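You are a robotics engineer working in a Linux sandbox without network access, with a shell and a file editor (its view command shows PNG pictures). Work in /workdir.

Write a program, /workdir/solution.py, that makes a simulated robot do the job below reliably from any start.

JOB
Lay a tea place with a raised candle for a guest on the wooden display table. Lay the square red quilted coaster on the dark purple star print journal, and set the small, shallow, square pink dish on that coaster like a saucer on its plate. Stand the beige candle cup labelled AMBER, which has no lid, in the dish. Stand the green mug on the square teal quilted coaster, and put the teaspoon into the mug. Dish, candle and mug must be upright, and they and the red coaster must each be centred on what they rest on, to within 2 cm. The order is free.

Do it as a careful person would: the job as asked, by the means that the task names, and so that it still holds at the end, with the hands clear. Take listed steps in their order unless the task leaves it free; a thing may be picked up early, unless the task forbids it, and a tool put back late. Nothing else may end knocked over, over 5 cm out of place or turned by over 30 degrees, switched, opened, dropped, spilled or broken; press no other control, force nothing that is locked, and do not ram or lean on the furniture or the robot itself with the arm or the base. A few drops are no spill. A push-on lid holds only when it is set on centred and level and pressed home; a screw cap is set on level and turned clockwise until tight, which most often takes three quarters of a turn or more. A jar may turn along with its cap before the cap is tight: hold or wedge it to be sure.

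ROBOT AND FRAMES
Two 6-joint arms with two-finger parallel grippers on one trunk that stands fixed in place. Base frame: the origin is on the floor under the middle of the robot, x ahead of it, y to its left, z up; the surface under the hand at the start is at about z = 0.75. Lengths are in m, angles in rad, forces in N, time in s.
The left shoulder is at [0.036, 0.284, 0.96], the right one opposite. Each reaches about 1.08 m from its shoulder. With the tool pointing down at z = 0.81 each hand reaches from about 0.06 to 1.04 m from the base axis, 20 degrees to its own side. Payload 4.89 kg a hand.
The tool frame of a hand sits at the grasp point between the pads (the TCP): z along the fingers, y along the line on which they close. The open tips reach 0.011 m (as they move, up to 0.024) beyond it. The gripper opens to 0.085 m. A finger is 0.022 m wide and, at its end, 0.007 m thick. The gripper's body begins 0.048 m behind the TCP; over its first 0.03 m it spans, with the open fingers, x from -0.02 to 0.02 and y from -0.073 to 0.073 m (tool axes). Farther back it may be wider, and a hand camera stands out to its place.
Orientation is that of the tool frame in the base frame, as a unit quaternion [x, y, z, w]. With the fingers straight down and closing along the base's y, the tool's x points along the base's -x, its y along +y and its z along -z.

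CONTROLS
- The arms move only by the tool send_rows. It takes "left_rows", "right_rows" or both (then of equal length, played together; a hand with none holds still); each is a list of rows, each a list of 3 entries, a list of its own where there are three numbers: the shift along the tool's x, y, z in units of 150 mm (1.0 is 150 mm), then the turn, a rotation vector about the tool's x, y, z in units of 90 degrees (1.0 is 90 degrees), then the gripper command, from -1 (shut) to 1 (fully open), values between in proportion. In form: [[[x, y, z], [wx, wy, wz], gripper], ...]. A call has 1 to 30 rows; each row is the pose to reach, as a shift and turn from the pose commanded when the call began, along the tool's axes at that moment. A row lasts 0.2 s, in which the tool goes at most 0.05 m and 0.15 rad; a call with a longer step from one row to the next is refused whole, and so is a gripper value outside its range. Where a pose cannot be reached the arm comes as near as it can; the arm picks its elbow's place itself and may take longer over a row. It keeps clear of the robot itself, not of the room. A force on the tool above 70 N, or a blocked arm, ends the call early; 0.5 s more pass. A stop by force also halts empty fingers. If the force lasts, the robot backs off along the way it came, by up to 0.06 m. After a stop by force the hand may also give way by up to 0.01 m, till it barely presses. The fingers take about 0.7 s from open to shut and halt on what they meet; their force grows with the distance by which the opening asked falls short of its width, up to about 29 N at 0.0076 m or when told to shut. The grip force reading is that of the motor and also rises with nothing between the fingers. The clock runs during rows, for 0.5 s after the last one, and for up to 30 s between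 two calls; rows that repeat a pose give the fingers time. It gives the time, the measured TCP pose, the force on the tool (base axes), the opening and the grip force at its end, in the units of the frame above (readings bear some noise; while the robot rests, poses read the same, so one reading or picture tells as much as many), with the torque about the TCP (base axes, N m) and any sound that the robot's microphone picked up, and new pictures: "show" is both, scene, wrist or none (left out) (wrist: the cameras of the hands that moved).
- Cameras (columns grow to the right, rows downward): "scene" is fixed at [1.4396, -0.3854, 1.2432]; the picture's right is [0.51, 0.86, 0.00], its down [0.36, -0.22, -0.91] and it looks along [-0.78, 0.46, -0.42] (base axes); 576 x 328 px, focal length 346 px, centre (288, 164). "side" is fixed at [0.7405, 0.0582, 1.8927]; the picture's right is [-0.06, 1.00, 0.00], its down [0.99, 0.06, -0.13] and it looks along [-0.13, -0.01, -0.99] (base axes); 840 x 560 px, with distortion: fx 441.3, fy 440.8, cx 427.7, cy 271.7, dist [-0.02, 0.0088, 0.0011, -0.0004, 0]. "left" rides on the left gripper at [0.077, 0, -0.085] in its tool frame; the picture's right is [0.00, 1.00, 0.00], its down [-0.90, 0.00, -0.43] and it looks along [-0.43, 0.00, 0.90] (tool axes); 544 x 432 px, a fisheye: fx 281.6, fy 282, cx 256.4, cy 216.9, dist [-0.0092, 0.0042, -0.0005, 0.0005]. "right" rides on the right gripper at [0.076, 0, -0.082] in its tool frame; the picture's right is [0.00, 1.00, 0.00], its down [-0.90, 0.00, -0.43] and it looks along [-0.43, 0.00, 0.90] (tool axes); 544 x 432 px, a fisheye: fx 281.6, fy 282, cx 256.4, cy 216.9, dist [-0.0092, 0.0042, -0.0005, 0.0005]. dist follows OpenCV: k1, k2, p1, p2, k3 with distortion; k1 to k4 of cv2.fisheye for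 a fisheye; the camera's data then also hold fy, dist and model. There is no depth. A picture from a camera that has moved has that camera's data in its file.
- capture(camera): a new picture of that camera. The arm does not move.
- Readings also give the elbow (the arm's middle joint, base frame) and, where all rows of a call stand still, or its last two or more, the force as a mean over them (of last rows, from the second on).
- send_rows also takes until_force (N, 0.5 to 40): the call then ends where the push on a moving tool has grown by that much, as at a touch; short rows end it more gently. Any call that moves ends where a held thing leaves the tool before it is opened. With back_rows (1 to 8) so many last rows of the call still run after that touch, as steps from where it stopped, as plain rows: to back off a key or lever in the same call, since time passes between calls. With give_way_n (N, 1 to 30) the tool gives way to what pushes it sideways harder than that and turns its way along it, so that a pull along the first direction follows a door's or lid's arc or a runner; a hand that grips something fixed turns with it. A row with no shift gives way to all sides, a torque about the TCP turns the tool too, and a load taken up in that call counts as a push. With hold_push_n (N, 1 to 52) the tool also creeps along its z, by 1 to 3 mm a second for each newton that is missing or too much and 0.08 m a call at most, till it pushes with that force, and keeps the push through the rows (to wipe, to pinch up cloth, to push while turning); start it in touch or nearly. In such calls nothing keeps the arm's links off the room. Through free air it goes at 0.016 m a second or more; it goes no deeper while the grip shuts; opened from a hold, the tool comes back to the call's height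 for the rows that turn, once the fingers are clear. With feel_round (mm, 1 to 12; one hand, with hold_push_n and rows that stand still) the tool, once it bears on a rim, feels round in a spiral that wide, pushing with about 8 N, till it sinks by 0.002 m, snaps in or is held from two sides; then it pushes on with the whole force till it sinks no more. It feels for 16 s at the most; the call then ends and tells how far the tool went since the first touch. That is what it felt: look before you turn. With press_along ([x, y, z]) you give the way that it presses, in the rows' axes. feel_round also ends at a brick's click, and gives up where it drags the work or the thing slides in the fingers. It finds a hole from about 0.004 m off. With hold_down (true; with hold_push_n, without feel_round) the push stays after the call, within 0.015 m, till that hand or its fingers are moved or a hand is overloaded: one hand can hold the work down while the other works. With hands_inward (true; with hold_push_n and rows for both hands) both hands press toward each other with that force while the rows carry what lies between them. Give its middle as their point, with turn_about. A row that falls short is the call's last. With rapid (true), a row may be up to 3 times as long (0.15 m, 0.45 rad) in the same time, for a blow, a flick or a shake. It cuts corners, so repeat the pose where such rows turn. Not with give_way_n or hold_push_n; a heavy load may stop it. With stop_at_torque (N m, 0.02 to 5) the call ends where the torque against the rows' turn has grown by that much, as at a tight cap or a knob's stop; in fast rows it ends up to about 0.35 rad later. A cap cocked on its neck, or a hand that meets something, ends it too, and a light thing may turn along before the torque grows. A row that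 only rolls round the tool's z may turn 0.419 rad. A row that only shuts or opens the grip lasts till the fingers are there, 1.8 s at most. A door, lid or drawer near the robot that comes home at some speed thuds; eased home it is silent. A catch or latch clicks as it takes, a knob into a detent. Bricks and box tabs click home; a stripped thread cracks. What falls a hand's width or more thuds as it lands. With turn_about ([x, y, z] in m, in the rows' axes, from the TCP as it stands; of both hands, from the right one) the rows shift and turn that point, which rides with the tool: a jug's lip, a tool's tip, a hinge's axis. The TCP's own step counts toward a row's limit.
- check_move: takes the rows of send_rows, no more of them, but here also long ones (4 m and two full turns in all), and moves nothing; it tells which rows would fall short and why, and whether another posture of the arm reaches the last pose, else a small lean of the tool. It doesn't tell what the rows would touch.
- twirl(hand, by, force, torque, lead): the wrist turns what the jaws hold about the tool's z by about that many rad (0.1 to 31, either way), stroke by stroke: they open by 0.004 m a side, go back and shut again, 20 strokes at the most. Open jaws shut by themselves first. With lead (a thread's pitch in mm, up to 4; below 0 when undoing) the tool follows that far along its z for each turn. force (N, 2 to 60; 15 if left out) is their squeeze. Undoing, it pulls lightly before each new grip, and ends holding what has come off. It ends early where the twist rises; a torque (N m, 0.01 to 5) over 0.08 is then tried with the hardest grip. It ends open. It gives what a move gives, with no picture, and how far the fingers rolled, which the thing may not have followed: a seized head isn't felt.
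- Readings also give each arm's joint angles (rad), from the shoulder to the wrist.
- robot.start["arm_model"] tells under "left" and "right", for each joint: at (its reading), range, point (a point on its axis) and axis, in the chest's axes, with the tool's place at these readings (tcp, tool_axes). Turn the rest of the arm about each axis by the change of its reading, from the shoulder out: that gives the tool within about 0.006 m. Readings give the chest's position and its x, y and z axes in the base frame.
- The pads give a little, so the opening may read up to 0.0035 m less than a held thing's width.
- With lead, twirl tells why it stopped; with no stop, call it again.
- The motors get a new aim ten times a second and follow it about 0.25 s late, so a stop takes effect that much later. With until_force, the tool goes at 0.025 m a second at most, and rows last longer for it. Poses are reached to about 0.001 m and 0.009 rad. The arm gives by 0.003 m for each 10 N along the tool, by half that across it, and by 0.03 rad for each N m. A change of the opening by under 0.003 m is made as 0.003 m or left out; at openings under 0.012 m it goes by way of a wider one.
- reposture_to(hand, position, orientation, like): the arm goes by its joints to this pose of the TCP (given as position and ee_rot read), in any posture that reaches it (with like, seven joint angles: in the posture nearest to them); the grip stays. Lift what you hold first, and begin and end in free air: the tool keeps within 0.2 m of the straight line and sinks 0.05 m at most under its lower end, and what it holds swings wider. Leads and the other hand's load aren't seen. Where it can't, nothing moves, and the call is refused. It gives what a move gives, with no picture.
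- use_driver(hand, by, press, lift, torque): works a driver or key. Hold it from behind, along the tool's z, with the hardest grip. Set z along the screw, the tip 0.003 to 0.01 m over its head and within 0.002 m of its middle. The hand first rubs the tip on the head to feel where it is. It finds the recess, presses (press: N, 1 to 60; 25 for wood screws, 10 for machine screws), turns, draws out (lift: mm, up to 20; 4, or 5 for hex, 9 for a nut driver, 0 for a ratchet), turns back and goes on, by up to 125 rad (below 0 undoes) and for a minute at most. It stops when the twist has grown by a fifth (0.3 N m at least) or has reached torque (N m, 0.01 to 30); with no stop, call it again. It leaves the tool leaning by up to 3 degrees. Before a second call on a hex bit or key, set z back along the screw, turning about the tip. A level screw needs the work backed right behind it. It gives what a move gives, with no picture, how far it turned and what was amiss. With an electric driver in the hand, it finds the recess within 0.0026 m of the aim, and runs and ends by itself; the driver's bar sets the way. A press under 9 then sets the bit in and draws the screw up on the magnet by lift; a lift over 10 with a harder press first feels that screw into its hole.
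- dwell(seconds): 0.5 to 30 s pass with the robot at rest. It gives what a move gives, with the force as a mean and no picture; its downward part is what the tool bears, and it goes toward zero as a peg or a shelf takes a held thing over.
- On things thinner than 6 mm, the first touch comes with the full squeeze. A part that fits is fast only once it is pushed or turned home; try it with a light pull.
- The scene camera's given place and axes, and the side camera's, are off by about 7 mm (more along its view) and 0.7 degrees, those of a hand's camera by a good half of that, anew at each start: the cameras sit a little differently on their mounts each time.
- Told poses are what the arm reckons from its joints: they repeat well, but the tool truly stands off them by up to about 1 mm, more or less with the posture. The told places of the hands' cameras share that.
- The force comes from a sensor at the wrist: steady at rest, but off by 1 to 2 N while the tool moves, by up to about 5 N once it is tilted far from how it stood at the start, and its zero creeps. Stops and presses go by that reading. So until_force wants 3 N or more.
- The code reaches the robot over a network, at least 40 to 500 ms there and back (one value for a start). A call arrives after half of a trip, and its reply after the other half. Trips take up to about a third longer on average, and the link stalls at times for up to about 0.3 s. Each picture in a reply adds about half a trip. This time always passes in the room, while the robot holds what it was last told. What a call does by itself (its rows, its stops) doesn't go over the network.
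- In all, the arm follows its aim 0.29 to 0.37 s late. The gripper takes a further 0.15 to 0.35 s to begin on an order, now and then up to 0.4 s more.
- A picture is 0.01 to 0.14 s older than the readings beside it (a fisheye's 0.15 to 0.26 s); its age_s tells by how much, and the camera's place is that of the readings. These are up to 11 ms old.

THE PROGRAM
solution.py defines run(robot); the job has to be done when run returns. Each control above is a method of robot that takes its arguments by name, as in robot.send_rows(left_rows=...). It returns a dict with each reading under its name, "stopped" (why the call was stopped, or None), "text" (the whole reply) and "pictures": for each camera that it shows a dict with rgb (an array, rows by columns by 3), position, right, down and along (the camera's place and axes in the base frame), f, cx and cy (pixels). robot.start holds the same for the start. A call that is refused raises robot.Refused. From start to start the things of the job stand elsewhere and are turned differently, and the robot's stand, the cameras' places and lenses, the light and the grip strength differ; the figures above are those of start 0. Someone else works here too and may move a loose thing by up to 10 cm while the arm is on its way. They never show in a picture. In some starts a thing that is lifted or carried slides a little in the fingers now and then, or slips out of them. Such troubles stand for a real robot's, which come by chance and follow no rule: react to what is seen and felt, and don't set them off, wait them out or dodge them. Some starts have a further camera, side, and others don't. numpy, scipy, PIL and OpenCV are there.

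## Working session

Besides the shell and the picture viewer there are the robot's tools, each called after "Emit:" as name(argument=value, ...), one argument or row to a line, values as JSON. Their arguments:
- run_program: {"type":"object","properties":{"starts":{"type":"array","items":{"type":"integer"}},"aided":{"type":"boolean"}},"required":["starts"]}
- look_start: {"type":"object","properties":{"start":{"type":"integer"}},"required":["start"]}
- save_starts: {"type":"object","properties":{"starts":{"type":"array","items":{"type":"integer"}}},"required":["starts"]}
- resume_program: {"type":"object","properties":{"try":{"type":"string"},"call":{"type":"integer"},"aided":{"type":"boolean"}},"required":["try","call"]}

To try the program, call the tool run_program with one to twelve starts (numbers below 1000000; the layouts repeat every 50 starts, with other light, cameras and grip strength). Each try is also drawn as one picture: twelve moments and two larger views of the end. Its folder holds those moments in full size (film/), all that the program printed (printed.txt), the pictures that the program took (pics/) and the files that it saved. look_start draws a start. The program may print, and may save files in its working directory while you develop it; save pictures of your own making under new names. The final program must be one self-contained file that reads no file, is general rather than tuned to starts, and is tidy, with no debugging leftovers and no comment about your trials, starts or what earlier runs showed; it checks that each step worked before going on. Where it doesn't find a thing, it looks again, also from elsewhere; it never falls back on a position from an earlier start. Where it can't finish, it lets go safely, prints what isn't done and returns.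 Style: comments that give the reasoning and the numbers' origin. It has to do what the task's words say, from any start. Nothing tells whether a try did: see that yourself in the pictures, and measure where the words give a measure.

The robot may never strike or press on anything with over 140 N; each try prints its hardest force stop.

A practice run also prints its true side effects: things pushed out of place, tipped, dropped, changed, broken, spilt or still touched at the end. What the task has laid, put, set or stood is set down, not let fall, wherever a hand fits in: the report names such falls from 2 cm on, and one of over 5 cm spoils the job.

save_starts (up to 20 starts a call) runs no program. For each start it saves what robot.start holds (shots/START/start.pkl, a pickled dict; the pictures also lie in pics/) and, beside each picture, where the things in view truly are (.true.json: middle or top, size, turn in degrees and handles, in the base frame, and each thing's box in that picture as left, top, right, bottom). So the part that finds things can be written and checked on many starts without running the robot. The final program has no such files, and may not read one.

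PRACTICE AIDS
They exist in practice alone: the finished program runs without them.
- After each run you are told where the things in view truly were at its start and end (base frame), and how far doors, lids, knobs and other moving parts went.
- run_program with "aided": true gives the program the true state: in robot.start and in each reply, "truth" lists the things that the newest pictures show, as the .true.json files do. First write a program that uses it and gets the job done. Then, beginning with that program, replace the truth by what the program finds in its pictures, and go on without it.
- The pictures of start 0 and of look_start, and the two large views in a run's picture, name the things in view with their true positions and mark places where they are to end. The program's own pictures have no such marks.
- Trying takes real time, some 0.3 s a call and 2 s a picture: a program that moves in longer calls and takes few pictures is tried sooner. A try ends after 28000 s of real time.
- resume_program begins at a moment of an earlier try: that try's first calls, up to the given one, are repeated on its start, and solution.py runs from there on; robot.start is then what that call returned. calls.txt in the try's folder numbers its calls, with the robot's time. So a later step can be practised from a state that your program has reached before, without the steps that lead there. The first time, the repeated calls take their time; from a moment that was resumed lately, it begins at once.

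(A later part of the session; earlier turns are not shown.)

```bash
cd /workdir; cat src/g_job.py dev/aided.py dev/exp_clamp.py
```

```text
# ---------------------------------------------------------------- the job

class Job(Rig):
    """The steps of the job. Each one looks, acts, checks, and raises Trouble if that fails."""

    # Where the survey looks from near by, as (hand, x, y, toward which side in degrees): the middle
    # of the table from four sides, which pins down the cameras' mounts, and then its far half.
    STATIONS = (("left", 0.53, 0.08, -90), ("left", 0.5, 0.14, 95), ("left", 0.86, 0.04, -25),
                ("right", 0.53, 0.02, 100), ("right", 0.5, 0.0, -70), ("right", 0.9, 0.06, 20))

    def __init__(self, robot):
        super().__init__(robot)
        self.things = self.world.things

    # ---- looking

    def stereo(self, tools):
        """Pairs of views from either side of these poses; the hands stand at the first already."""
        first = [self.view(hand) for hand in tools]
        self.move({hand: tool @ pose((0, STEREO_STEP / 2, 0)) for hand, tool in tools.items()}, settle=3)
        return [(view, self.view(view.hand)) for view in first]

    def survey(self):
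        """Calibrate the cameras, find the things and map what else stands on the table."""
        aside, pairs = pose((0, -STEREO_STEP / 2, 0)), []
        # Nothing is known of the table yet, so the first looks are from where the hands start:
        # one straight down and one ahead, at what is tall.
        for place, azimuth, tilt in (((0.45, 0.28, 1.1), 0, 0), ((0.5, 0.3, 1.19), -10, 55)):
            tools = {hand: pose(np.multiply(place, (1, side, 1)), tool_axes(math.radians(side * azimuth), math.radians(tilt)))
                     for hand, side in zip(HANDS, (1, -1))}
            self.move({hand: tool @ aside for hand, tool in tools.items()}, settle=3)
            pairs += self.stereo(tools)
        self.world.map_clutter(clutter_points(pairs))
        self.move(PARK)
        for hand, x, y, azimuth in self.STATIONS:
            self.park(OTHER[hand])
            tool = self.viewpoint(hand, np.array([x, y, TABLE_Z]), math.radians(azimuth), 0.34)
            path = None if tool is None else self.route(hand, tool @ aside)
            if path is not None:
                self.move({hand: path}, settle=3)
                pairs += self.stereo({hand: tool})
        views = [view for pair in pairs for view in pair]
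        calibrate(views, self.mounts)
        self.find_all(views)
        self.world.map_clutter(clutter_points(pairs))

    # ---- handling

    def tools(self, plan, frame, lift=0.0):
        return {hand: shifted(frame @ hold, lift * UP) for hand, hold in plan.holds.items()}

    def rise(self, hands, by, **options):
        self.move({hand: shifted(self.tool(hand), by * UP) for hand in hands}, **options)

    def lower(self, tools, beyond=0.0):
        """Go down gently to these poses, or beyond. Returns how far above them a touch came, or None."""
        touched = self.play({hand: shifted(tool, -beyond * UP) for hand, tool in tools.items()},
                            speed=0.01, until_force=4)
        height = np.mean([self.tool(hand)[2, 3] - tool[2, 3] for hand, tool in tools.items()])
        self.log('lower', touched and touched[:100], round(height * 1000, 1))
        return height if touched else None

    def approach(self, plan):
        """Bring the hands over the thing and see that it still lies as planned."""
        frame = self.things[plan.name]
        for hand in HANDS:
            if hand not in plan.holds or len(plan.holds) == 2:
                self.park(hand)
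        self.grip({hand: plan.opening for hand in plan.holds})
        for hand, tool in self.tools(plan, frame, HOVER).items():
            self.travel(hand, tool)
        self.look(plan.holds, plan.name)
        if plan.name not in self.things or not same_place(plan.name, frame, self.things[plan.name]):
            raise Trouble("it has been moved")

    def pick(self, plan):
        """Take a thing with one hand. Returns the plan with the hold as it turned out."""
        frame, (hand,) = self.things[plan.name], plan.holds
        tool = self.tools(plan, frame)[hand]
        tips = tool[2, 3] - finger_drop(plan.opening, math.acos(min(1.0, -tool[2, 2])))
        above = frame[2, 3] + SHAPES[plan.name].height + 0.008 - tips
        self.move({hand: shifted(tool, above * UP)}, speed=0.1)
        # The spoon's handle is so low that the table is felt first.
        touch = self.lower({hand: tool}, beyond=0.005 if plan.name == "spoon" else 0.0)
        if touch is not None:
            if touch > 0.003:
                raise Trouble("a finger met something on its way down")
            self.rise([hand], 0.0015, speed=0.02)
        self.grip({hand: 0.0})
        self.check_hold(plan)
        return plan._replace(holds={hand: inverse(frame) @ self.tool(hand)})

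    def clamp(self, plan):
        """Take the red coaster between both hands."""
        frame = self.things["red"]

        def spread(by, lift):
            return {hand: tool @ pose((by, 0, 0)) for hand, tool in self.tools(plan, frame, lift).items()}

        play = float(np.clip(plan.gap / 2, 0.003, 0.007))
        self.move(spread(play, 0.012), speed=0.1)
        touch = self.lower(spread(play, -0.001), beyond=0.004)
        if touch is None or touch > 0.003:
            raise Trouble("the fingers did not come down on the table beside the coaster")
        self.move(spread(play, touch), speed=0.02, settle=1)
        self.move(spread(0.0005, touch), speed=0.02)
        self.play({hand: self.tool(hand) for hand in HANDS}, settle=8, **CLAMP)
        self.check_hold(plan)
        middle = np.mean([self.tool(hand)[:3, 3] for hand in HANDS], 0)
        frame = self.things["red"] = pose((*middle[:2], frame[2, 3] + touch), frame[:3, :3])
        return plan._replace(holds={hand: inverse(frame) @ self.tool(hand) for hand in HANDS})

    def holding(self, plan):
        if len(plan.holds) == 2:  # the coaster's 0.14 m and half of a finger's 0.022 m on each side
            off = np.linalg.norm(self.tool("left")[:3, 3] - self.tool("right")[:3, 3]) - 0.162
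        else:
            off = self.opening(*plan.holds) - plan.width
        self.log('hold', plan.name, round(off * 1000, 1))
        return -min(0.005, 0.7 * (plan.width or 1)) < off < 0.005

    def check_hold(self, plan):
        if not self.holding(plan):
            raise Trouble("it is not in the fingers")

    def held_frame(self, plan):
        hand = next(iter(plan.holds))
        return self.tool(hand) @ inverse(plan.holds[hand])

    def carry(self, plan):
        """Carry the held thing to just above its goal."""
        start = self.held_frame(plan)
        frames, slack = carry_route(self.world, plan.name, start, plan.goal, plan.holds, plan.opening, self.random)
        self.log('carry slack', round(slack * 1000), 'height', None if frames is None else (frames[:, 2, 3].max() - TABLE_Z).round(3))
        if slack < 1.5 * TOO_TIGHT:
            raise Trouble("there is no clear way for it")
        options = CLAMP if len(plan.holds) == 2 else {}
        for some, speed in ((frames[:1], 0.03), (frames[1:], 0.05 if options else 0.1)):
            try:
                self.move(self.tools(plan, some), speed=speed, **options)
            finally:
                self.things[plan.name] = self.held_frame(plan)
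            self.check_hold(plan)

    def set_down(self, plan):
        """Lower the held thing until it rests on its goal."""
        if len(plan.holds) == 2:  # the clamp cannot stop at a touch, but it knows the table's height
            self.move(self.tools(plan, plan.goal), speed=0.015, **CLAMP)
            return
        self.move(self.tools(plan, plan.goal, self.held_frame(plan)[2, 3] - plan.goal[2, 3]), speed=0.05)
        # The spoon turns in the fingers before its touch can be felt, so it goes by height alone.
        touch = self.lower(self.tools(plan, plan.goal), beyond=0.0 if plan.name == "spoon" else 0.008)
        self.check_hold(plan)
        if (plan.name != "spoon") if touch is None else touch > 0.012:
            raise Trouble("it did not come to rest where it should")

    def let_go(self, plan):
        self.things[plan.name] = self.held_frame(plan)
        if len(plan.holds) == 2:
            self.move({hand: self.tool(hand) @ pose((0.007, 0, 0)) for hand in HANDS}, speed=0.02)
        else:
            self.grip({hand: plan.opening for hand in plan.holds})
        self.rise(plan.holds, HOVER, speed=0.08)

    def slide(self, plan):
        """Draw the red coaster along the table under two fingertips."""
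        start = self.things["red"]
        self.move(self.tools(plan, start, 0.008), speed=0.1)
        touch = self.lower(self.tools(plan, start), beyond=0.004)
        if touch is None or touch > 0.004:
            raise Trouble("the fingers did not come down on it")
        self.play({hand: self.tool(hand) for hand in plan.holds}, settle=4, hold_push_n=5)
        self.move(self.tools(plan, between(start, plan.goal, np.linspace(0.25, 1, 4)), touch), speed=0.025, hold_push_n=5)
        self.things["red"] = plan.goal
        self.rise(plan.holds, HOVER, speed=0.08)
        self.look(plan.holds, "red")

    def deliver(self, plan):
        """Take the held thing to its support, which is looked at once more and may have moved."""
        support = SUPPORT[plan.name]
        for _ in range(3):
            self.carry(plan)
            before = self.things[support]
            plan = self.before_set(plan)
            if support not in self.things:
                break
            plan = plan._replace(goal=self.things[support] @ inverse(before) @ plan.goal)
            if same_place(support, before, self.things[support]):
                return self.set_down(plan)
            plan = plan._replace(goal=best_goal(self.world, plan))
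            if plan.goal is None:
                break
        raise Trouble(f"the {SHAPES[support].label} has been moved")

    def put(self, name):
        """Move one thing to where it belongs."""
        plan = plan_move(self.world, name, self.random)
        if name == "red" and (plan is None or plan.gap < 0.01):
            slide = plan_slide(self.world)
            if slide is not None:
                self.log('slide', (slide.goal - self.things["red"])[:2, 3].round(3), round(slide.gap * 1000))
                self.approach(slide)
                self.slide(slide)
                plan = plan_move(self.world, name, self.random)
        if plan is None:
            raise Trouble("there is no room to handle it")
        self.log('plan', plan)
        self.approach(plan)
        origin = self.things[name]
        try:
            plan = self.clamp(plan) if name == "red" else self.pick(plan)
            self.deliver(plan)
        except Trouble:
            self.log('trouble', self.reading['stopped'])
            if self.asked[next(iter(plan.holds))] == 0 and self.holding(plan):
                self.carry(plan._replace(goal=origin))
                self.set_down(plan._replace(goal=origin))
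            self.let_go(plan)
            self.look(plan.holds, name)
            raise
        self.let_go(plan)
        self.look(plan.holds, name)
import sys,pickle,time,traceback
from common import true_frames,NAMES
from sol import *
class Aided(Job):
    def __init__(s,robot):
        super().__init__(robot); s.rec=[]; s.T={}; s.f=open('log.txt','w'); s.tag='survey'; s.n=0
        s.upd(robot.start)
    def upd(s,r):
        for t in r.get('truth',[]):
            if t['name'] in NAMES.values(): s.T[t['name']]=t
    def log(s,*a):
        if a[0]=='plan':
            p=a[1]; h=list(p.holds)[0]; T=s.things[p.name]@p.holds[h]
            a=('PLAN',p.name,'%s g%2.0f t%2.0f%s w%2.0f'%(list(p.holds),p.gap*1000,np.degrees(np.arccos(min(1,-T[2,2]))),'f' if T[2,0]>0.01 else ' ',(p.width or p.opening)*1000))
        print('%.0f'%s.reading['time'],*a,file=s.f,flush=True)
    def view(s,h):
        links = s.balls(h)[len(hand_balls(OPEN)):][:Arm.LONG_LINK_BALLS]
        r=s.robot.capture(camera=h); s.upd(r)
        a=(h, r["pictures"][h], s.tool(h), s.opening(h), np.concatenate([links, s.balls(OTHER[h])]))
        s.rec.append(dict(tag=s.tag,args=a,truth=dict(s.T),seen=[t['name'] for t in r.get('truth',[])],things=dict(s.things)))
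        return View(*a,s.mounts)
    def find_all(s,views): s.things.update(true_frames(s.T))
    def look(s,hands,name):
        s.tag='look '+name
        for h in hands: s.view(h)
        new=true_frames(s.T)
        for k,f in new.items():
            if k in s.things:
                d=(f-s.things[k])[:3,3]
                if np.abs(d).max()>0.0025 or k==name: s.log('  seen',k,'off',(d*1000).round(1),'tilt',s.T[NAMES[k]].get('tilt'))
            s.things[k]=f
    def before_set(s,plan):
        s.tag='held '+plan.name
        for h in plan.holds: s.view(h)
        new=true_frames(s.T); f=new[plan.name]; s.log('  in hand off',((f-s.held_frame(plan))[:3,3]*1000).round(1),'tilt',s.T[NAMES[plan.name]].get('tilt'))
        k=SUPPORT[plan.name]
        if not same_place(k,new[k],s.things[k]): s.log('SUPPORT MOVED',(new[k]-s.things[k])[:3,3])
        s.things[k]=new[k]
        return plan
def run(robot,order=('red','mug','dish','candle','spoon')):
    j=Aided(robot)
    try:
        j.survey()
        for name in order:
            for k in range(3):
                try: j.put(name); break
                except Trouble as e:
                    print(name,'TROUBLE',e); j.log(name,'TROUBLE',e,j.reading['stopped'])
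        j.tag='final'
        for h,name,az in (('left','dish',0.),('right','mug',0.5)):
            j.park(OTHER[h]); j.travel(h,j.viewpoint(h,j.things[name][:3,3]+0.03*UP,az)); j.view(h)
        for h in HANDS: j.park(h)
    except Exception: traceback.print_exc()
    finally: pickle.dump(dict(start=robot.start,rec=j.rec,mounts=j.mounts),open('rec.pkl','wb'))
from aided import *
import aided, sol, numpy as np, sys
from common import truth, load
def state(j,holds):
    L,R=j.tool('left'),j.tool('right')
    fl,fr=L@inverse(holds['left']),R@inverse(holds['right'])
    yaw=yaw_of(fl)+wrap(yaw_of(fr)-yaw_of(fl))/2
    mid=(L[:3,3]+R[:3,3])/2
    z={h:j.tool(h)[2,3]-holds[h][2,3] for h in HANDS}
    return pose((*mid[:2],(z['left']+z['right'])/2),yaw_turn(yaw)),z
def bear(j,holds,frames,speed,force,gain=0.7):
    now,z=state(j,holds)
    frames=np.concatenate([now[None],np.reshape(frames,(-1,4,4))])
    org={h:pose(now[:3,3],(now@holds[h])[:3,:3]) for h in HANDS}
    paths={}
    for h in HANDS:
        p=pose(frames[:,:3,3],(frames@holds[h])[:,:3,:3])
        paths[h]=shifted(p,np.linspace(0,1,len(p))[:,None]*gain*(now[2,3]-z[h])*UP)
    rows=rows_along(paths,speed,1)
    about=(now[:3,3]-j.tool('right')[:3,3])@org['right'][:3,:3]
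    return j._send(rows,org,turn_about=about.tolist(),hold_push_n=force,hands_inward=True)
def run(robot,designs=((0.06,0.06),(0.04,0.0),(0.0,0.0),(0.03,0.03)),force=10,legs=4):
    j=Aided(robot)
    T=true_frames(j.T); j.things.update(T)
    j.move(PARK)
    for oL,oR in designs:
        try:
            j.look(HANDS,'red')
            plan=plan_move(j.world,'red',j.random)
            holds={}
            for h,o in zip(HANDS,(oL,oR)):
                hd=plan.holds[h].copy(); hd[2,3]=fingertip(o)+0.001; holds[h]=hd
            plan=plan._replace(holds=holds)
            j.grip(dict(left=oL,right=oR))
            frame=j.things['red']
            for h,t in j.tools(plan,frame,HOVER).items(): j.travel(h,t)
            plan=j.clamp(plan); origin=j.things['red']; goal=plan.goal
            for h in HANDS: holds[h][2,3]=plan.holds[h][2,3]
            j.log('DESIGN',oL,oR,'from',origin[:3,3].round(3),np.degrees(yaw_of(origin)).round(),'to',goal[:3,3].round(3),np.degrees(yaw_of(goal)).round())
            def rep(tag):
                j.view('left'); f=true_frames(j.T)['red']; t=j.T[NAMES['red']]
                r=j.reading; loc=lambda h,v:(j.tool(h)[:3,:3].T@np.array(v)).round(2)
                L,R=j.tool('left'),j.tool('right'); now,z=state(j,holds)
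                j.log(tag,'off',((f-now)[:3,3]*1000).round(1),'z',t['foot_top_z'],'d',round(np.linalg.norm((L-R)[:2,3])*1000,1),'dz',round((z['left']-z['right'])*1000,1),
                      'dyaw',np.degrees(wrap(yaw_of(L)-yaw_of(R)+np.pi)).round(2),'F',loc('left',r['left_force']).round(1),loc('right',r['right_force']).round(1),'lean',np.degrees(L[2,:2]).round(1),np.degrees(R[2,:2]).round(1))
            rep('clamped')
            bear(j,holds,shifted(origin,0.025*UP),0.03,force); rep('lifted')
            ok=True
            for k in range(legs):
                a,b=(origin,goal) if k%2==0 else (goal,origin)
                fr=between(a,b,np.linspace(0,1,25)); fr[:,2,3]=origin[2,3]+0.025
                for i,part in enumerate(np.array_split(fr[1:],4 if k<2 else 2)):
                    st=bear(j,holds,part,0.05,force)
                    if st: j.log('stopped',st)
                    if i%2 or k>=2: rep('leg%d'%k)
                    ok=abs(np.linalg.norm((j.tool('left')-j.tool('right'))[:2,3])-0.162)<0.004
                    if not ok: rep('LOST'); break
                if not ok: break
            if ok: bear(j,holds,origin,0.015,force)
            j.let_go(plan)
            if not ok: break
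        except Trouble as e:
            j.log('TROUBLE',e); break

def run(robot,tests=((0.06,0.06,10,0.02),(0.06,0.06,20,0.05),(0.04,0.0,10,0.05),(0.0,0.0,10,0.05),(0.03,0.03,10,0.05),(0.06,0.06,10,0.05),(0.04,0.0,20,0.05),(0.04,0.0,16,0.03)),legs=4):
    j=Aided(robot)
    T=true_frames(j.T); j.things.update(T)
    j.move(PARK); home=j.things['red']; away=pose(home[:3,3]+(0.09,-0.013,0),yaw_turn(-0.45)@home[:3,:3])
    base=plan_move(j.world,'red',j.random); first=True
    for oL,oR,force,speed in tests:
        try:
            j.look(['left'],'red')
            holds={}
            for h,o in zip(HANDS,(oL,oR)):
                hd=base.holds[h].copy(); hd[2,3]=fingertip(o)+0.001; holds[h]=hd
            plan=base._replace(holds=holds)
            j.grip(dict(left=oL,right=oR))
            frame=j.things['red']
            if first:
                for h,t in j.tools(plan,frame,HOVER).items(): j.travel(h,t)
            else: j.move(j.tools(plan,frame,HOVER))
            first=False
            plan=j.clamp(plan); z0=j.things['red'][2,3]
            for h in HANDS: holds[h][2,3]=plan.holds[h][2,3]
            j.play({hand: j.tool(hand) for hand in HANDS}, settle=6, hold_push_n=force,hands_inward=True)
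            j.log('DESIGN',oL,oR,force,speed)
            def rep(tag):
                j.view('left'); f=true_frames(j.T)['red']; t=j.T[NAMES['red']]
                r=j.reading; loc=lambda h,v:(j.tool(h)[:3,:3].T@np.array(v)).round(2)
                L,R=j.tool('left'),j.tool('right'); now,z=state(j,holds)
                j.log(tag,'off',((f-now)[:3,3]*1000).round(1),'z',t['foot_top_z'],'d',round(np.linalg.norm((L-R)[:2,3])*1000,1),'dz',round((z['left']-z['right'])*1000,1),
                      'F',loc('left',r['left_force']).round(1),loc('right',r['right_force']).round(1))
            bear(j,holds,shifted(j.things['red'],0.01*UP),0.03,force)
            ok=True
            for k in range(legs):
                fr=between(state(j,holds)[0],away if k%2==0 else home,np.linspace(0,1,9)); fr[:,2,3]=z0+0.01
                st=bear(j,holds,fr[1:],speed,force)
                if st: j.log('stopped',st)
                ok=abs(np.linalg.norm((j.tool('left')-j.tool('right'))[:2,3])-0.162)<0.004
                if not ok: rep('LOST leg%d'%k); break
            if ok:
                rep('HELD'); f=state(j,holds)[0]; f[2,3]=z0; bear(j,holds,f,0.015,force)
            j.let_go(plan)
        except Trouble as e:
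            j.log('TROUBLE',e); break
```

```bash
cd /workdir; cat dev/common.py dev/recs.py dev/t_find.py dev/t_track.py dev/t_held.py dev/feas.py dev/brief.py dev/build.py dev/diag.py; ls runs shots; cat solution.py
```

```text
import pickle, json, glob, os, numpy as np, cv2
def load(n):
    return pickle.load(open(f'/workdir/shots/{n}/start.pkl','rb'))
def truth(n):
    out={}
    for f in sorted(glob.glob(f'/workdir/shots/{n}/pics/*.true.json')):
        for t in json.load(open(f))['things']:
            out.setdefault(t['name'],t)
    return out
def montage(ims, cols, path):
    h=max(i.shape[0] for i in ims); w=max(i.shape[1] for i in ims)
    rows=(len(ims)+cols-1)//cols
    M=np.zeros((rows*h,cols*w,3),np.uint8)
    for k,i in enumerate(ims):
        if i.ndim==2: i=np.dstack([i]*3)
        r,c=divmod(k,cols); M[r*h:r*h+i.shape[0],c*w:c*w+i.shape[1]]=i
    cv2.imwrite(path,M[:,:,::-1])
def label(im,t,org=(5,20),s=0.7):
    im=np.ascontiguousarray(im).copy()
    cv2.putText(im,str(t),org,0,s,(0,0,0),4); cv2.putText(im,str(t),org,0,s,(255,255,0),1)
    return im
def pic(run,k):
    d=sorted(glob.glob(f'/workdir/runs/{run:03d}_*'))[0]
    f=sorted(glob.glob(f'{d}/pics/{k:03d}_*.png'))[0]
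    p={a:(np.array(b) if isinstance(b,list) else b) for a,b in json.load(open(f[:-4]+'.json')).items()}
    p['rgb']=cv2.imread(f)[:,:,::-1].copy(); return p
def proj(p,X):
    d=(X-p['position'])@np.array([p['right'],p['down'],p['along']]).T
    r=np.hypot(d[...,0],d[...,1]); th=np.arctan2(r,d[...,2]); k=p['dist']; t2=th*th
    s=th*(1+t2*(k[0]+t2*(k[1]+t2*(k[2]+t2*k[3]))))/np.maximum(r,1e-9)
    return np.stack([p['f']*s*d[...,0]+p['cx'],p['fy']*s*d[...,1]+p['cy']],-1)
def plane(p,o,u,v,ur,vr,res,grid=0.01,gamma=1):
    a=np.arange(ur[0],ur[1],res); b=np.arange(vr[0],vr[1],res)
    X=np.array(o)+a[None,:,None]*np.array(u)+b[:,None,None]*np.array(v)
    q=proj(p,X).astype(np.float32)
    im=cv2.remap(p['rgb'],q[...,0],q[...,1],cv2.INTER_CUBIC)
    im=(255*(im/255.)**gamma).astype(np.uint8)
    if grid:
      for i in range(int(np.ceil(ur[0]/grid)),int(ur[1]/grid)+1):
        for j in range(int(np.ceil(vr[0]/grid)),int(vr[1]/grid)+1):
            cv2.circle(im,(round((i*grid-ur[0])/res),round((j*grid-vr[0])/res)),2 if (i%5==0 and j%5==0) else 1,(255,0,0) if (i==0 or j==0) else (0,255,255),-1)
    return im
def survey(path):
    import sol
    s,out=pickle.load(open(path,'rb')); mounts={h:np.eye(4) for h in sol.HANDS}
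    views=[sol.View(h,p,sol.pose(r[h+'_position'],sol.Rotation.from_quat(r[h+'_ee_rot']).as_matrix()),r[h+'_width'],mounts) for h,r,p in out]
    return s,views,mounts,out
NAMES={'red':'quilted blossom print coaster','journal':'cloth-bound star print journal','dish':'pin dish','candle':'scented candle','mug':'mug','teal':'quilted tiger print coaster','spoon':'teaspoon'}
def start_views(n):
    import sol
    s=load(n); mounts={h:np.eye(4) for h in sol.HANDS}
    return [sol.View(h,s['pictures'][h],sol.pose(s[h+'_position'],sol.Rotation.from_quat(s[h+'_ee_rot']).as_matrix()),s[h+'_width'],mounts) for h in sol.HANDS]
def true_frames(T):
    import sol
    if isinstance(T,list): T={t['name']:t for t in T[::-1]}
    out={}
    for k,nm in NAMES.items():
        if nm not in T: continue
        t=T[nm]; f=sol.pose((*t['centre'][:2],t['foot_top_z'][0]),sol.yaw_turn(np.radians(t['yaw'])))
        if k=='mug': f=f@sol.pose((-0.0185,0,0))
        out[k]=f
    return out
import pickle,glob,os,sys
from common import *
import sol
from sol import *
def runs(pat='01[0-9]_*'):
    return sorted(os.path.dirname(f).split('/')[-1] for p in pat.split() for f in glob.glob(f'/workdir/runs/{p}/rec.pkl'))
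def load_rec(run):
    R=pickle.load(open(f'/workdir/runs/{run}/rec.pkl','rb'))
    for r in R['rec']:
        r['view']=View(*r['args'],R['mounts']); r['true']=true_frames(r['truth'])
    return R
from recs import *
import time
PER={'red':90,'teal':90,'journal':180,'dish':90,'spoon':360,'mug':360,'candle':1e-6}
def err(name,f,t): return np.hypot(*(f-t)[:2,3])*1000, np.degrees(wrap(yaw_of(f)-yaw_of(t),np.radians(PER[name])))
if __name__=='__main__':
  for run in runs(sys.argv[1]):
    R=load_rec(run); S=[r for r in R['rec'] if r['tag']=='survey']; views=[r['view'] for r in S][::2]; T=S[-1]['true']; things={}; out=[]; t0=time.time()
    for name in ('mug','candle','dish','journal','teal','red','spoon'):
        fits=[fit(name,settled(name,f,things),views,things) for f in candidates(name,views,AREA_LOW,AREA_HIGH)]
        if not fits: out.append(name+' NONE'); continue
        b=max(fits,key=lambda f:f.match); fr=facing_handle(b.frame,views) if name=='mug' else b.frame
        things[name]=fr; e=err(name,fr,T[name]); fal=[f.match for f in fits if err(name,f.frame,T[name])[0]>15]
        if 0: print('   spoon cands',[(f.frame[:2,3].round(2).tolist(),round(f.match,2),round(f.blur*1000,1)) for f in fits if f.match>0.45],'true',T[name][:2,3],'journal',T['journal'][:2,3])
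        out.append('%s %.1f/%.0f m%.2f b%.1f f%.2f'%(name[:3],*e,b.match,b.blur*1000,max(fal,default=0)))
    print(run[4:],' | '.join(out),'%.0fs'%(time.time()-t0),flush=True)
from recs import *
from t_find import err
import collections
rng=np.random.default_rng(0); D=collections.defaultdict(list)
def shake(f,k=1): return pose(f[:3,3]+np.append(k*rng.uniform(-.005,.005,2),0),yaw_turn(k*rng.uniform(-.05,.05))@f[:3,:3])
for run in runs(sys.argv[1]):
    R=load_rec(run)
    for i,r in enumerate(R['rec']):
        if r['tag'] in('survey','final'): continue
        kind,name=r['tag'].split(); v=r['view']; T=dict(r['true']); tilt=r['truth'][NAMES[name]].get('tilt',0)
        if r['truth']['teaspoon'].get('tilt',0)>10: T['spoon']=r['things']['spoon']
        if kind=='look':
            if tilt>7 or T[name][2,3]<0.74: continue
            f=fit(name,settled(name,shake(T[name]),T),[v],T); D['look',name].append((err(name,f.frame,T[name])[0],f.match,f.blur*1000,run[4:]+':%d'%i))
        else:
            T[name]=r['things'][name]
            if name in('mug','dish','candle'):
                f=fit(name,T[name],[v],T,0.003,True); t=r['true'][name]
                print(run[4:],'held',name,'true off',((t-T[name])[:3,3]*1000).round(1),'tilt',tilt,'fit off',((f.frame-T[name])[:3,3]*1000).round(1),'moved %.1f m%.2f'%(moved_by(name,f.frame,T[name])*1000,f.match))
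            s=SUPPORT[name]
            if T[s][2,3]<0.74 or r['truth'][NAMES[s]].get('tilt',0)>7: continue
            f=fit(s,settled(s,shake(T[s],.3),{k:T[k] for k in T if k!=name}),[v],T,0.003); D['support',s].append((err(s,f.frame,T[s])[0],f.match,f.blur*1000,run[4:]+':%d'%i))
for k,a in sorted(D.items()):
    e,m,b=np.array([x[:3] for x in a]).T
    print(k,len(a),'err',np.percentile(e,[50,90,100]).round(1),'match',np.percentile(m,[0,10,50]).round(2),'blur',np.percentile(b,[50,100]).round(1),[(x[3],round(float(x[0]),1),round(float(x[1]),2),round(x[2],1)) for x in a if x[0]>3 or x[1]<0.55][:6])
from t_draw import *
ims=[]
for spec in sys.argv[1:]:
    run,name,what=spec.split(':'); R=load_rec(run); r=[r for r in R['rec'] if r['tag']=='held '+name][0]
    T=dict(r['true']); T[name]=r['things'][name]
    ims.append(draw(r['view'],what,T[what],T,0.002,380))
montage(ims,4,'../view/a.png')
import sys,time
from mapview import *
if not os.path.exists('canon.npy'):
    start,pairs,mounts=load_survey('../runs/007_start27/survey.pkl')
    calibrate([v for p in pairs for v in p],mounts); P=clutter_points(pairs)
    w=World({h:Arm(h,start) for h in HANDS}); w.things=true_frames(truth(27))
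    for sh,f in w.shapes(): P=P[sh.distance(f,P[:,:3])>0.03]
    P=P[P[:,0]>0.36]; P=P[~((P[:,0]<0.6)&(P[:,1]<0.29))]
    np.save('canon.npy',P)
P=np.load('canon.npy')
T27=truth(27)
def offset(T):
    return np.median([np.array(T[k]['centre'])-T27[k]['centre'] for k in T if k in T27 and k not in NAMES.values() and 'centre' in T[k] and 'card' not in k],0)*[1,1,0]
def world(n):
    s=load(n); T=truth(n); off=offset(T)
    w=World({h:Arm(h,s) for h in HANDS}); Q=P+np.append(off,0)
    w.map_clutter(Q[(Q[:,:2]>AREA_LOW).all(-1)&(Q[:,:2]<AREA_HIGH).all(-1)]); w.things=true_frames(T); return w
def desc(w,p):
    if p is None: return 'NONE'
    h=list(p.holds)[0]; T=w.things[p.name]@p.holds[h]
    return '%s g%2.0f t%2.0f%s w%2.0f'%(h[0] if len(p.holds)==1 else 'b',p.gap*1000,np.degrees(np.arccos(min(1,-T[2,2]))),'f' if T[2,0]>0.01 else ' ',(p.width or p.opening)*1000)
if __name__=='__main__':
  for n in map(int,sys.argv[1:]):
    w=world(n); rnd=np.random.default_rng(0); out=[]; t=time.time()
    for name in ('red','dish','candle','mug','spoon'):
        p=plan_move(w,name,rnd); out.append('%s: %-15s'%(name,desc(w,p)))
        w.things[name]=p.goal if p else goals_for(name,w.things)[0][0]
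    print('%2d'%n,' '.join(out),'%.0fs'%(time.time()-t),flush=True)
import sys,glob,re
for d in sorted(glob.glob(f'/workdir/runs/{int(sys.argv[1]):03d}_*'),key=lambda d:int(d.split('start')[1])):
    if len(sys.argv)>2 and d.split('start')[1] not in sys.argv[2:]: continue
    print('==',d.split('/')[-1]); out=[]
    for l in open(d+'/log.txt'):
        l=l.strip()
        if len(sys.argv)==2:
            if ' hold ' in l and abs(float(l.split()[-1]))<1.6: continue
            if 'seen' in l and max(abs(float(x)) for x in re.findall(r'-?\d+\.\d*',l))<1.6: continue
            if 'lower' in l and abs(float(l.split()[-1]))<1.9: continue
            if 'carry slack 0' in l and float(l.split()[-1])<0.065: continue
            if 'in hand' in l and (max(abs(float(x)) for x in re.findall(r'-?\d+\.\d*',l))<1.6 or '-61.' in l or '-62.' in l): continue
        out.append(re.sub(r'stopped in row.*commanded ?p?','touch',l).replace("['left', 'right']",'both'))
    print(' | '.join(out))
import glob
src=''.join(open(f).read() for f in sorted(glob.glob('/workdir/src/*.py')))
open('/workdir/dev/sol.py','w').write(src)
from feas import *
def draw(w,balls_list,title=''):
    im=hmap(w); im[w.heights.repeat(4,0).repeat(4,1)==0]=(60,40,20)
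    px=lambda P: np.int32(((P[...,:2]-w.patch.low)/w.CELL+0.5)*4)[...,::-1]
    for sh,f in w.shapes(): cv2.polylines(im,[np.ascontiguousarray(px(apply(f,sh.outline(24)[0])))],True,(255,255,255),1)
    for B in balls_list:
        g=w.room(B[:,:3])-B[:,3]
        for b,gg in zip(B,g): cv2.circle(im,tuple(map(int,px(b))),max(1,int(b[3]/w.CELL*4)),(255,0,0) if gg<0.005 else (200,200,200),1)
    return label(im[80:,250:-150],title,s=0.5)
if __name__=='__main__':
  ims=[]
  for a in sys.argv[1:]:
    n,name=a.split(':'); w=world(int(n)); best=None
    for g in grips_for(name):
        pick=hover_clearance(w,w.things[name],g.holds,g.opening,touching=(name,)); k=np.argmax(pick)
        if best is None or pick[k]>best[0]: best=(pick[k],{h:w.things[name]@H[k] for h,H in g.holds.items()},g.opening)
    gap,tools,op=best; T=list(tools.values())[0]
    t='%s %s gap %.0f tilt %.0f az %.0f flip %d spare %.0f'%(a,list(tools),gap*1000,np.degrees(np.arccos(min(1,-T[2,2]))),np.degrees(np.arctan2(T[1,2],T[0,2])),T[2,0]>0.01,1000*w.arms[list(tools)[0]].solve(T)[1]); print(t,w.things[name][:2,3].round(3),np.degrees(yaw_of(w.things[name])).round())
    for h,T_ in tools.items():
      for lift in (0,HOVER):
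        B,sp=w.robot_balls(h,shifted(T_,lift*UP),op); g=w.room(B[:,:3],(name,))-B[:,3]; k=np.argsort(g)[:3]; print('   ',h,lift,'spare %.0f'%(sp*1000),[(int(i),int(g[i]*1000),B[i].round(2).tolist()) for i in k], 'table %.0f'%(1000*(B[:,2]-B[:,3]-0.75)[B[:,3]>0.01].min()))
    ims.append(draw(w,[w.robot_balls(h,T,op)[0] for h,T in tools.items()],t))
  montage(ims,3,'/workdir/view/a.png')
runs:
003_start3
004_start14
005_start8
006_start0
006_start19
006_start27
006_start8
007_start27
007_start34
008_start1
008_start3
009_start3
010_start0
010_start12
010_start21
010_start27
010_start3
010_start36
011_start27
012_start27
013_start27

shots:
0
1
10
11
12
13
14
15
16
17
18
19
2
20
21
22
23
24
25
26
27
28
29
3
30
31
32
33
34
35
36
37
38
39
4
5
6
7
8
9
import sys
sys.path.insert(0,'/workdir/dev')
from exp_clamp import run
```

View /workdir/start0/pics/000_side.png

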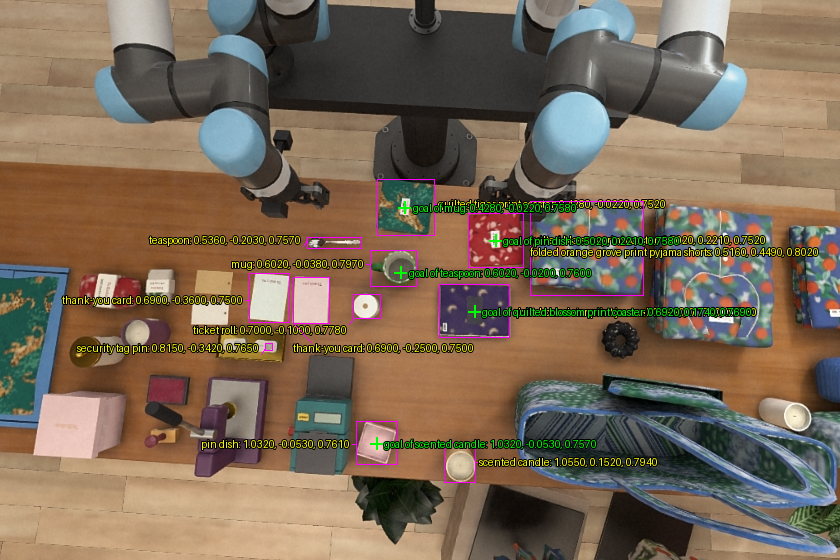

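```bash
cd /workdir/dev; python3 brief.py 10; cat mapview.py; sed -n 1,200p ../runs/010_start21/calls.txt | cut -c1-150 | head -30; wc -l ../runs/010_start*/calls.txt
```

```text
== 010_start0
65 slide [ 0.    -0.015] 18 | 96   seen red off [0. 6. 0.] tilt 0 | 96 PLAN red both g11 t 0  w60 | 135 trouble None | 139   seen red off [-131.6   29.4  -56.7] tilt 6 | 139 red TROUBLE the left hand fell short of its goal None | 139 slide [0.    0.015] 7 | 155 lower touch 11.2 | 155 red TROUBLE the fingers did not come down on it touchose now lies on the row's line, as far along as the tool got | 155 slide [0.    0.015] 7 | 162 lower touch 11.1 | 162 red TROUBLE the fingers did not come down on it touchose now lies on the row's line, as far along as the tool got | 162 PLAN mug ['right'] g29 t 0  w78 | 197 PLAN dish ['right'] g 3 t50f w80 | 232 lower touch 15.7 | 232 trouble touchose now lies on the row's line, as far along as the tool got | 254 dish TROUBLE it did not come to rest where it should None | 254 PLAN dish ['right'] g 3 t50f w80 | 277   in hand off [ 0.5  0.6 -7.3] tilt 1 | 280 lower touch 23.2 | 280 trouble touchose now lies on the row's line, as far along as the tool got | 298 lower touch7.1 | 302   seen dish off [-0.2 -0.1 -7.1] tilt 0 | 302 dish TROUBLE it did not come to rest where it should None | 302 PLAN dish ['right'] g 3 t50f w80 | 314 trouble touchose is now the measured one | 314 hold dish -12.5 | 318   seen dish off [ -0.    0.  -32.4] tilt 0 | 318 dish TROUBLE stopped in row 7 (right hand): the held thing left the tool None | 318 PLAN candle ['left'] g 9 t61  w68 | 327 candle TROUBLE the left hand has no clear way None | 327 PLAN candle ['left'] g 9 t61  w68 | 329 candle TROUBLE the left hand has no clear way None | 329 PLAN candle ['left'] g 9 t61  w68 |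 331 candle TROUBLE the left hand has no clear way None | 331 PLAN spoon ['right'] g31 t 0  w 8 | 346 carry slack 0 height 0.179 | 354   in hand off [  4.4  -7.1 -60.9] tilt 63 | 372   seen spoon off [  1.7  -4.7 -64.3] tilt 62
== 010_start3
76 slide [0.    0.015] 17 | 112   seen red off [ 0. -2.  0.] tilt 0 | 112 PLAN red both g14 t 0  w60 | 153 trouble None | 158   seen red off [-72.3 -54.1 -31.6] tilt 6 | 158 red TROUBLE the left hand fell short of its goal None | 158 slide [ 0.    -0.075] 11 | 178 lower touch 9.3 | 178 red TROUBLE the fingers did not come down on it touchose now lies on the row's line, as far along as the tool got | 178 slide [ 0.    -0.075] 11 | 188 lower touch 9.5 | 188 red TROUBLE the fingers did not come down on it touchose now lies on the row's line, as far along as the tool got | 188 PLAN mug ['left'] g29 t 0  w78 | 212 hold mug 1.7 | 212   in hand off [  5.9   0.2 -34.4] tilt 11 | 212 SUPPORT MOVED [-0.089  0.008  0.   ] | 214 hold mug 1.7 | 217 hold mug 1.7 | 217   in hand off [  5.3  -1.2 -35.4] tilt 12 | 217 SUPPORT MOVED [-0.084  0.018  0.   ] | 220 hold mug 1.7 | 222 hold mug 2.0 | 222   in hand off [  6.1  -4.1 -29.9] tilt 9 | 222 SUPPORT MOVED [ 0.017 -0.001 -0.75 ] | 222 trouble None | 222 hold mug 2.0 | 225 hold mug 2.0 | 234 lower touch 15.7 | 234 mug TROUBLE it did not come to rest where it should touchose now lies on the row's line, as far along as the tool got | 234 mug TROUBLE there is no room to handle it touchose now lies on the row's line, as far along as the tool got | 234 mug TROUBLE there is no room to handle it touchose now lies on the row's line, as far along as the tool got | 234 PLAN dish ['right'] g24 t15  w80 | 255   seen red off [-4.  3. -5.] tilt 8 | 255   seen mug off [-343.8  430.5  248.2] tilt 4 | 272   in hand off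 [  1.2   2.  -15.8] tilt 0 | 272 SUPPORT MOVED [-0.123  0.005  0.   ] | 278   in hand off [ -0.2   4.  -20.1] tilt 8 | 278 SUPPORT MOVED [-0.094 -0.02   0.   ] | 283   in hand off [ -1.1   2.3 -15.2] tilt 1 | 287 lower touch 14.5 | 287 trouble touchose now lies on the row's line, as far along as the tool got | 300 lower touch 14.7 | 300 dish TROUBLE it did not come to rest where it should touchose now lies on the row's line, as far along as the tool got | 300 PLAN dish ['right'] g27 t15f w80 | 309   seen journal off [-155.   37.    0.] tilt 0 | 309   seen dish off [  3.5  -1.7 -14.8] tilt 0 | 309 dish TROUBLE it has been moved None | 309 PLAN dish ['right'] g35 t30f w80 | 341   in hand off [ 0.6 -0.7 -5.9] tilt 0 | 346 lower touch 6.2 | 350   seen dish off [ 0.4 -0.8 -6.2] tilt 0 | 350 PLAN candle ['left'] g 1 t48  w68 | 361 candle TROUBLE the left hand has no clear way None | 361 PLAN candle ['left'] g 1 t48f w68 | 363 candle TROUBLE the left hand has no clear way None | 363 PLAN candle ['left'] g 1 t48  w68 | 366 candle TROUBLE the left hand has no clear way None | 366 spoon TROUBLE there is no room to handle it None | 366 spoon TROUBLE there is no room to handle it None | 366 spoon TROUBLE there is no room to handle it None
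== 010_start12
82 PLAN red both g24 t 0  w30 | 146 PLAN mug ['left'] g29 t 0  w78 | 194 PLAN dish ['right'] g12 t 0  w 4 | 236 PLAN candle ['left'] g 3 t61f w68 | 245 candle TROUBLE the left hand has no clear way None | 245 PLAN candle ['left'] g 3 t61f w68 | 248 candle TROUBLE the left hand has no clear way None | 248 PLAN candle ['left'] g 3 t61  w68 | 250 candle TROUBLE the left hand has no clear way None | 250 PLAN spoon ['right'] g32 t 0  w 8 | 267 carry slack 0 height 0.179 | 298   seen spoon off [  2.3  -4.8 -64.2] tilt 61
== 010_start21
77 PLAN red both g24 t 0  w30 | 106   seen mug off [-28. -80.   0.] tilt 0 | 129   in hand off [ 1.   2.  -0.9] tilt 1 | 139 PLAN mug ['left'] g29 t 0  w78 | 179 PLAN dish ['left'] g10 t 0  w80 | 211 PLAN candle ['left'] g33 t 0  w68 | 244 PLAN spoon ['right'] g31 t 0  w 8 | 264 carry slack 0 height 0.179 | 295   seen spoon off [ -4.4   2.7 -65.3] tilt 61
== 010_start27
82 PLAN red both g24 t 0  w60 | 139 trouble None | 144   seen red off [-240.3   37.9  -54.6] tilt 0 | 144 red TROUBLE the left hand fell short of its goal None | 144 PLAN red both g24 t 0  w60 | 194 trouble None | 198   seen red off [-156.9   15.1  -53.5] tilt 5 | 198 red TROUBLE the left hand fell short of its goal None | 198 slide [ 0.   -0.03] 20 | 218 lower touch 9.9 | 218 red TROUBLE the fingers did not come down on it touchose now lies on the row's line, as far along as the tool got | 218 PLAN mug ['right'] g28 t 0  w78 | 260 PLAN dish ['right'] g29 t30f w 4 | 295 lower touch 12.6 | 295 trouble touchose now lies on the row's line, as far along as the tool got | 314 dish TROUBLE it did not come to rest where it should None | 314 PLAN dish ['right'] g29 t30f w 4 | 341 lower touch 12.4 | 341 trouble touchose now lies on the row's line, as far along as the tool got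 | 359 dish TROUBLE it did not come to rest where it should None | 359 PLAN dish ['right'] g29 t30f w 4 | 386 lower touch12.6 | 386 trouble touchose now lies on the row's line, as far along as the tool got | 404 dish TROUBLE it did not come to rest where it should None | 404 PLAN candle ['left'] g 1 t61  w68 | 414 candle TROUBLE the left hand has no clear way None | 414 PLAN candle ['left'] g 1 t61  w68 | 416 candle TROUBLE the left hand has no clear way None | 416 PLAN candle ['left'] g 1 t61  w68 | 418 candle TROUBLE the left hand has no clear way None | 418 PLAN spoon ['right'] g32 t 0  w 8 | 434 lower touch-1.9 | 437 carry slack 0 height 0.179 | 466   seen spoon off [  0.1  -5.3 -64.7] tilt 61
== 010_start36
69 slide [ 0.04  -0.015] 18 | 100 PLAN red both g17 t 0  w60 | 138 trouble None | 142   seen red off [-193.7    2.6  -36.4] tilt 0 | 142   seen journal off [-10. -88.   0.] tilt 0 | 142 red TROUBLE the left hand fell short of its goal None | 142 slide [0.    0.045] 20 | 166   seen red off [  1. -20.   0.] tilt 0 | 166 PLAN red both g 5 t 0  w60 | 209 PLAN mug ['right'] g24 t30f w78 | 242 PLAN dish ['left'] g13 t15  w 4 | 263 carry slack 0 height 0.07 | 283 PLAN candle ['left'] g32 t30  w68 | 300 carry slack 0 height 0.07 | 320 PLAN spoon ['left'] g25 t 0  w 8 | 332 lower touch -1.9 | 335 hold spoon -8.0 | 335 trouble None | 335 hold spoon -8.0 | 339   seen spoon off [-7.1 15.8 -1.7] tilt 0 | 339 spoon TROUBLE it is not in the fingers None | 339 PLAN spoon ['left'] g25 t 0  w 8 | 353 lower touch -1.9 | 356 carry slack 0 height 0.179 | 365   in hand off [  6.7   5.8 -60.9] tilt 63 | 383   seen spoon off [  3.9   3.6 -65.4] tilt 61
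import sys,time
from common import *
import sol
from sol import *
def load_survey(path):
    start,pairs=pickle.load(open(path,'rb')); mounts={h:np.eye(4) for h in HANDS}
    pairs=[[View(*a,mounts) for a in p] for p in pairs]
    return start,pairs,mounts
def hmap(w,n=None):
    h=w.heights
    im=cv2.applyColorMap(np.uint8(np.clip(np.sqrt(h/0.45)*255,0,255)),cv2.COLORMAP_TURBO)[:,:,::-1]
    im=cv2.resize(im,None,fx=4,fy=4,interpolation=cv2.INTER_NEAREST).copy()
    if n is not None:
        for k,t in truth(n).items():
            if 'size' not in t or 'yaw' not in t or 'centre' not in t: continue
            c=t['centre']; s=t['size']
            R=yaw_turn(np.radians(t['yaw']))
            P=np.array([[a*s[0]/2,b*s[1]/2,0] for a,b in ((1,1),(1,-1),(-1,-1),(-1,1))])@R.T+c
            q=((P[:,:2]-w.patch.low)/w.CELL+0.5)*4
            cv2.polylines(im,[np.int32(q[:,::-1])],True,(255,255,255),1)
    return im
if __name__=='__main__':
    start,pairs,mounts=load_survey(sys.argv[1])
    w=World({h:Arm(h,start) for h in HANDS}); ims=[]
    t=time.time(); w.map_clutter(clutter_points(pairs[:4])); print(time.time()-t); ims.append(hmap(w,int(sys.argv[2])))
    print(calibrate([v for p in pairs for v in p],mounts))
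    t=time.time(); w.map_clutter(clutter_points(pairs)); print(time.time()-t); ims.append(hmap(w,int(sys.argv[2])))
    montage(ims,2,'/workdir/view/b.png')
    montage([cv2.resize(np.uint8(p[0].rgb*(0.5+0.5*p[0].valid[...,None])),None,fx=0.7,fy=0.7) for p in pairs],4,'/workdir/view/a.png')
1 2.8 s send_rows
2 3.2 s capture
3 3.7 s capture
4 5.8 s send_rows
5 6.2 s capture
6 6.7 s capture
7 10.4 s send_rows
8 10.8 s capture
9 11.3 s capture
10 13.5 s send_rows
11 13.8 s capture
12 14.3 s capture
13 20.2 s send_rows
14 24.8 s send_rows
15 25.1 s capture
16 27.3 s send_rows
17 27.6 s capture
18 32.0 s send_rows
19 35.9 s send_rows
20 36.2 s capture
21 38.4 s send_rows
22 38.7 s capture
23 44.3 s send_rows
24 44.6 s capture
25 46.7 s send_rows
26 47.0 s capture
27 52.2 s send_rows
28 57.3 s send_rows
29 57.7 s capture
30 59.8 s send_rows
  174 ../runs/010_start0/calls.txt
  119 ../runs/010_start12/calls.txt
  127 ../runs/010_start21/calls.txt
  179 ../runs/010_start27/calls.txt
  151 ../runs/010_start3/calls.txt
  175 ../runs/010_start36/calls.txt
  925 total
```

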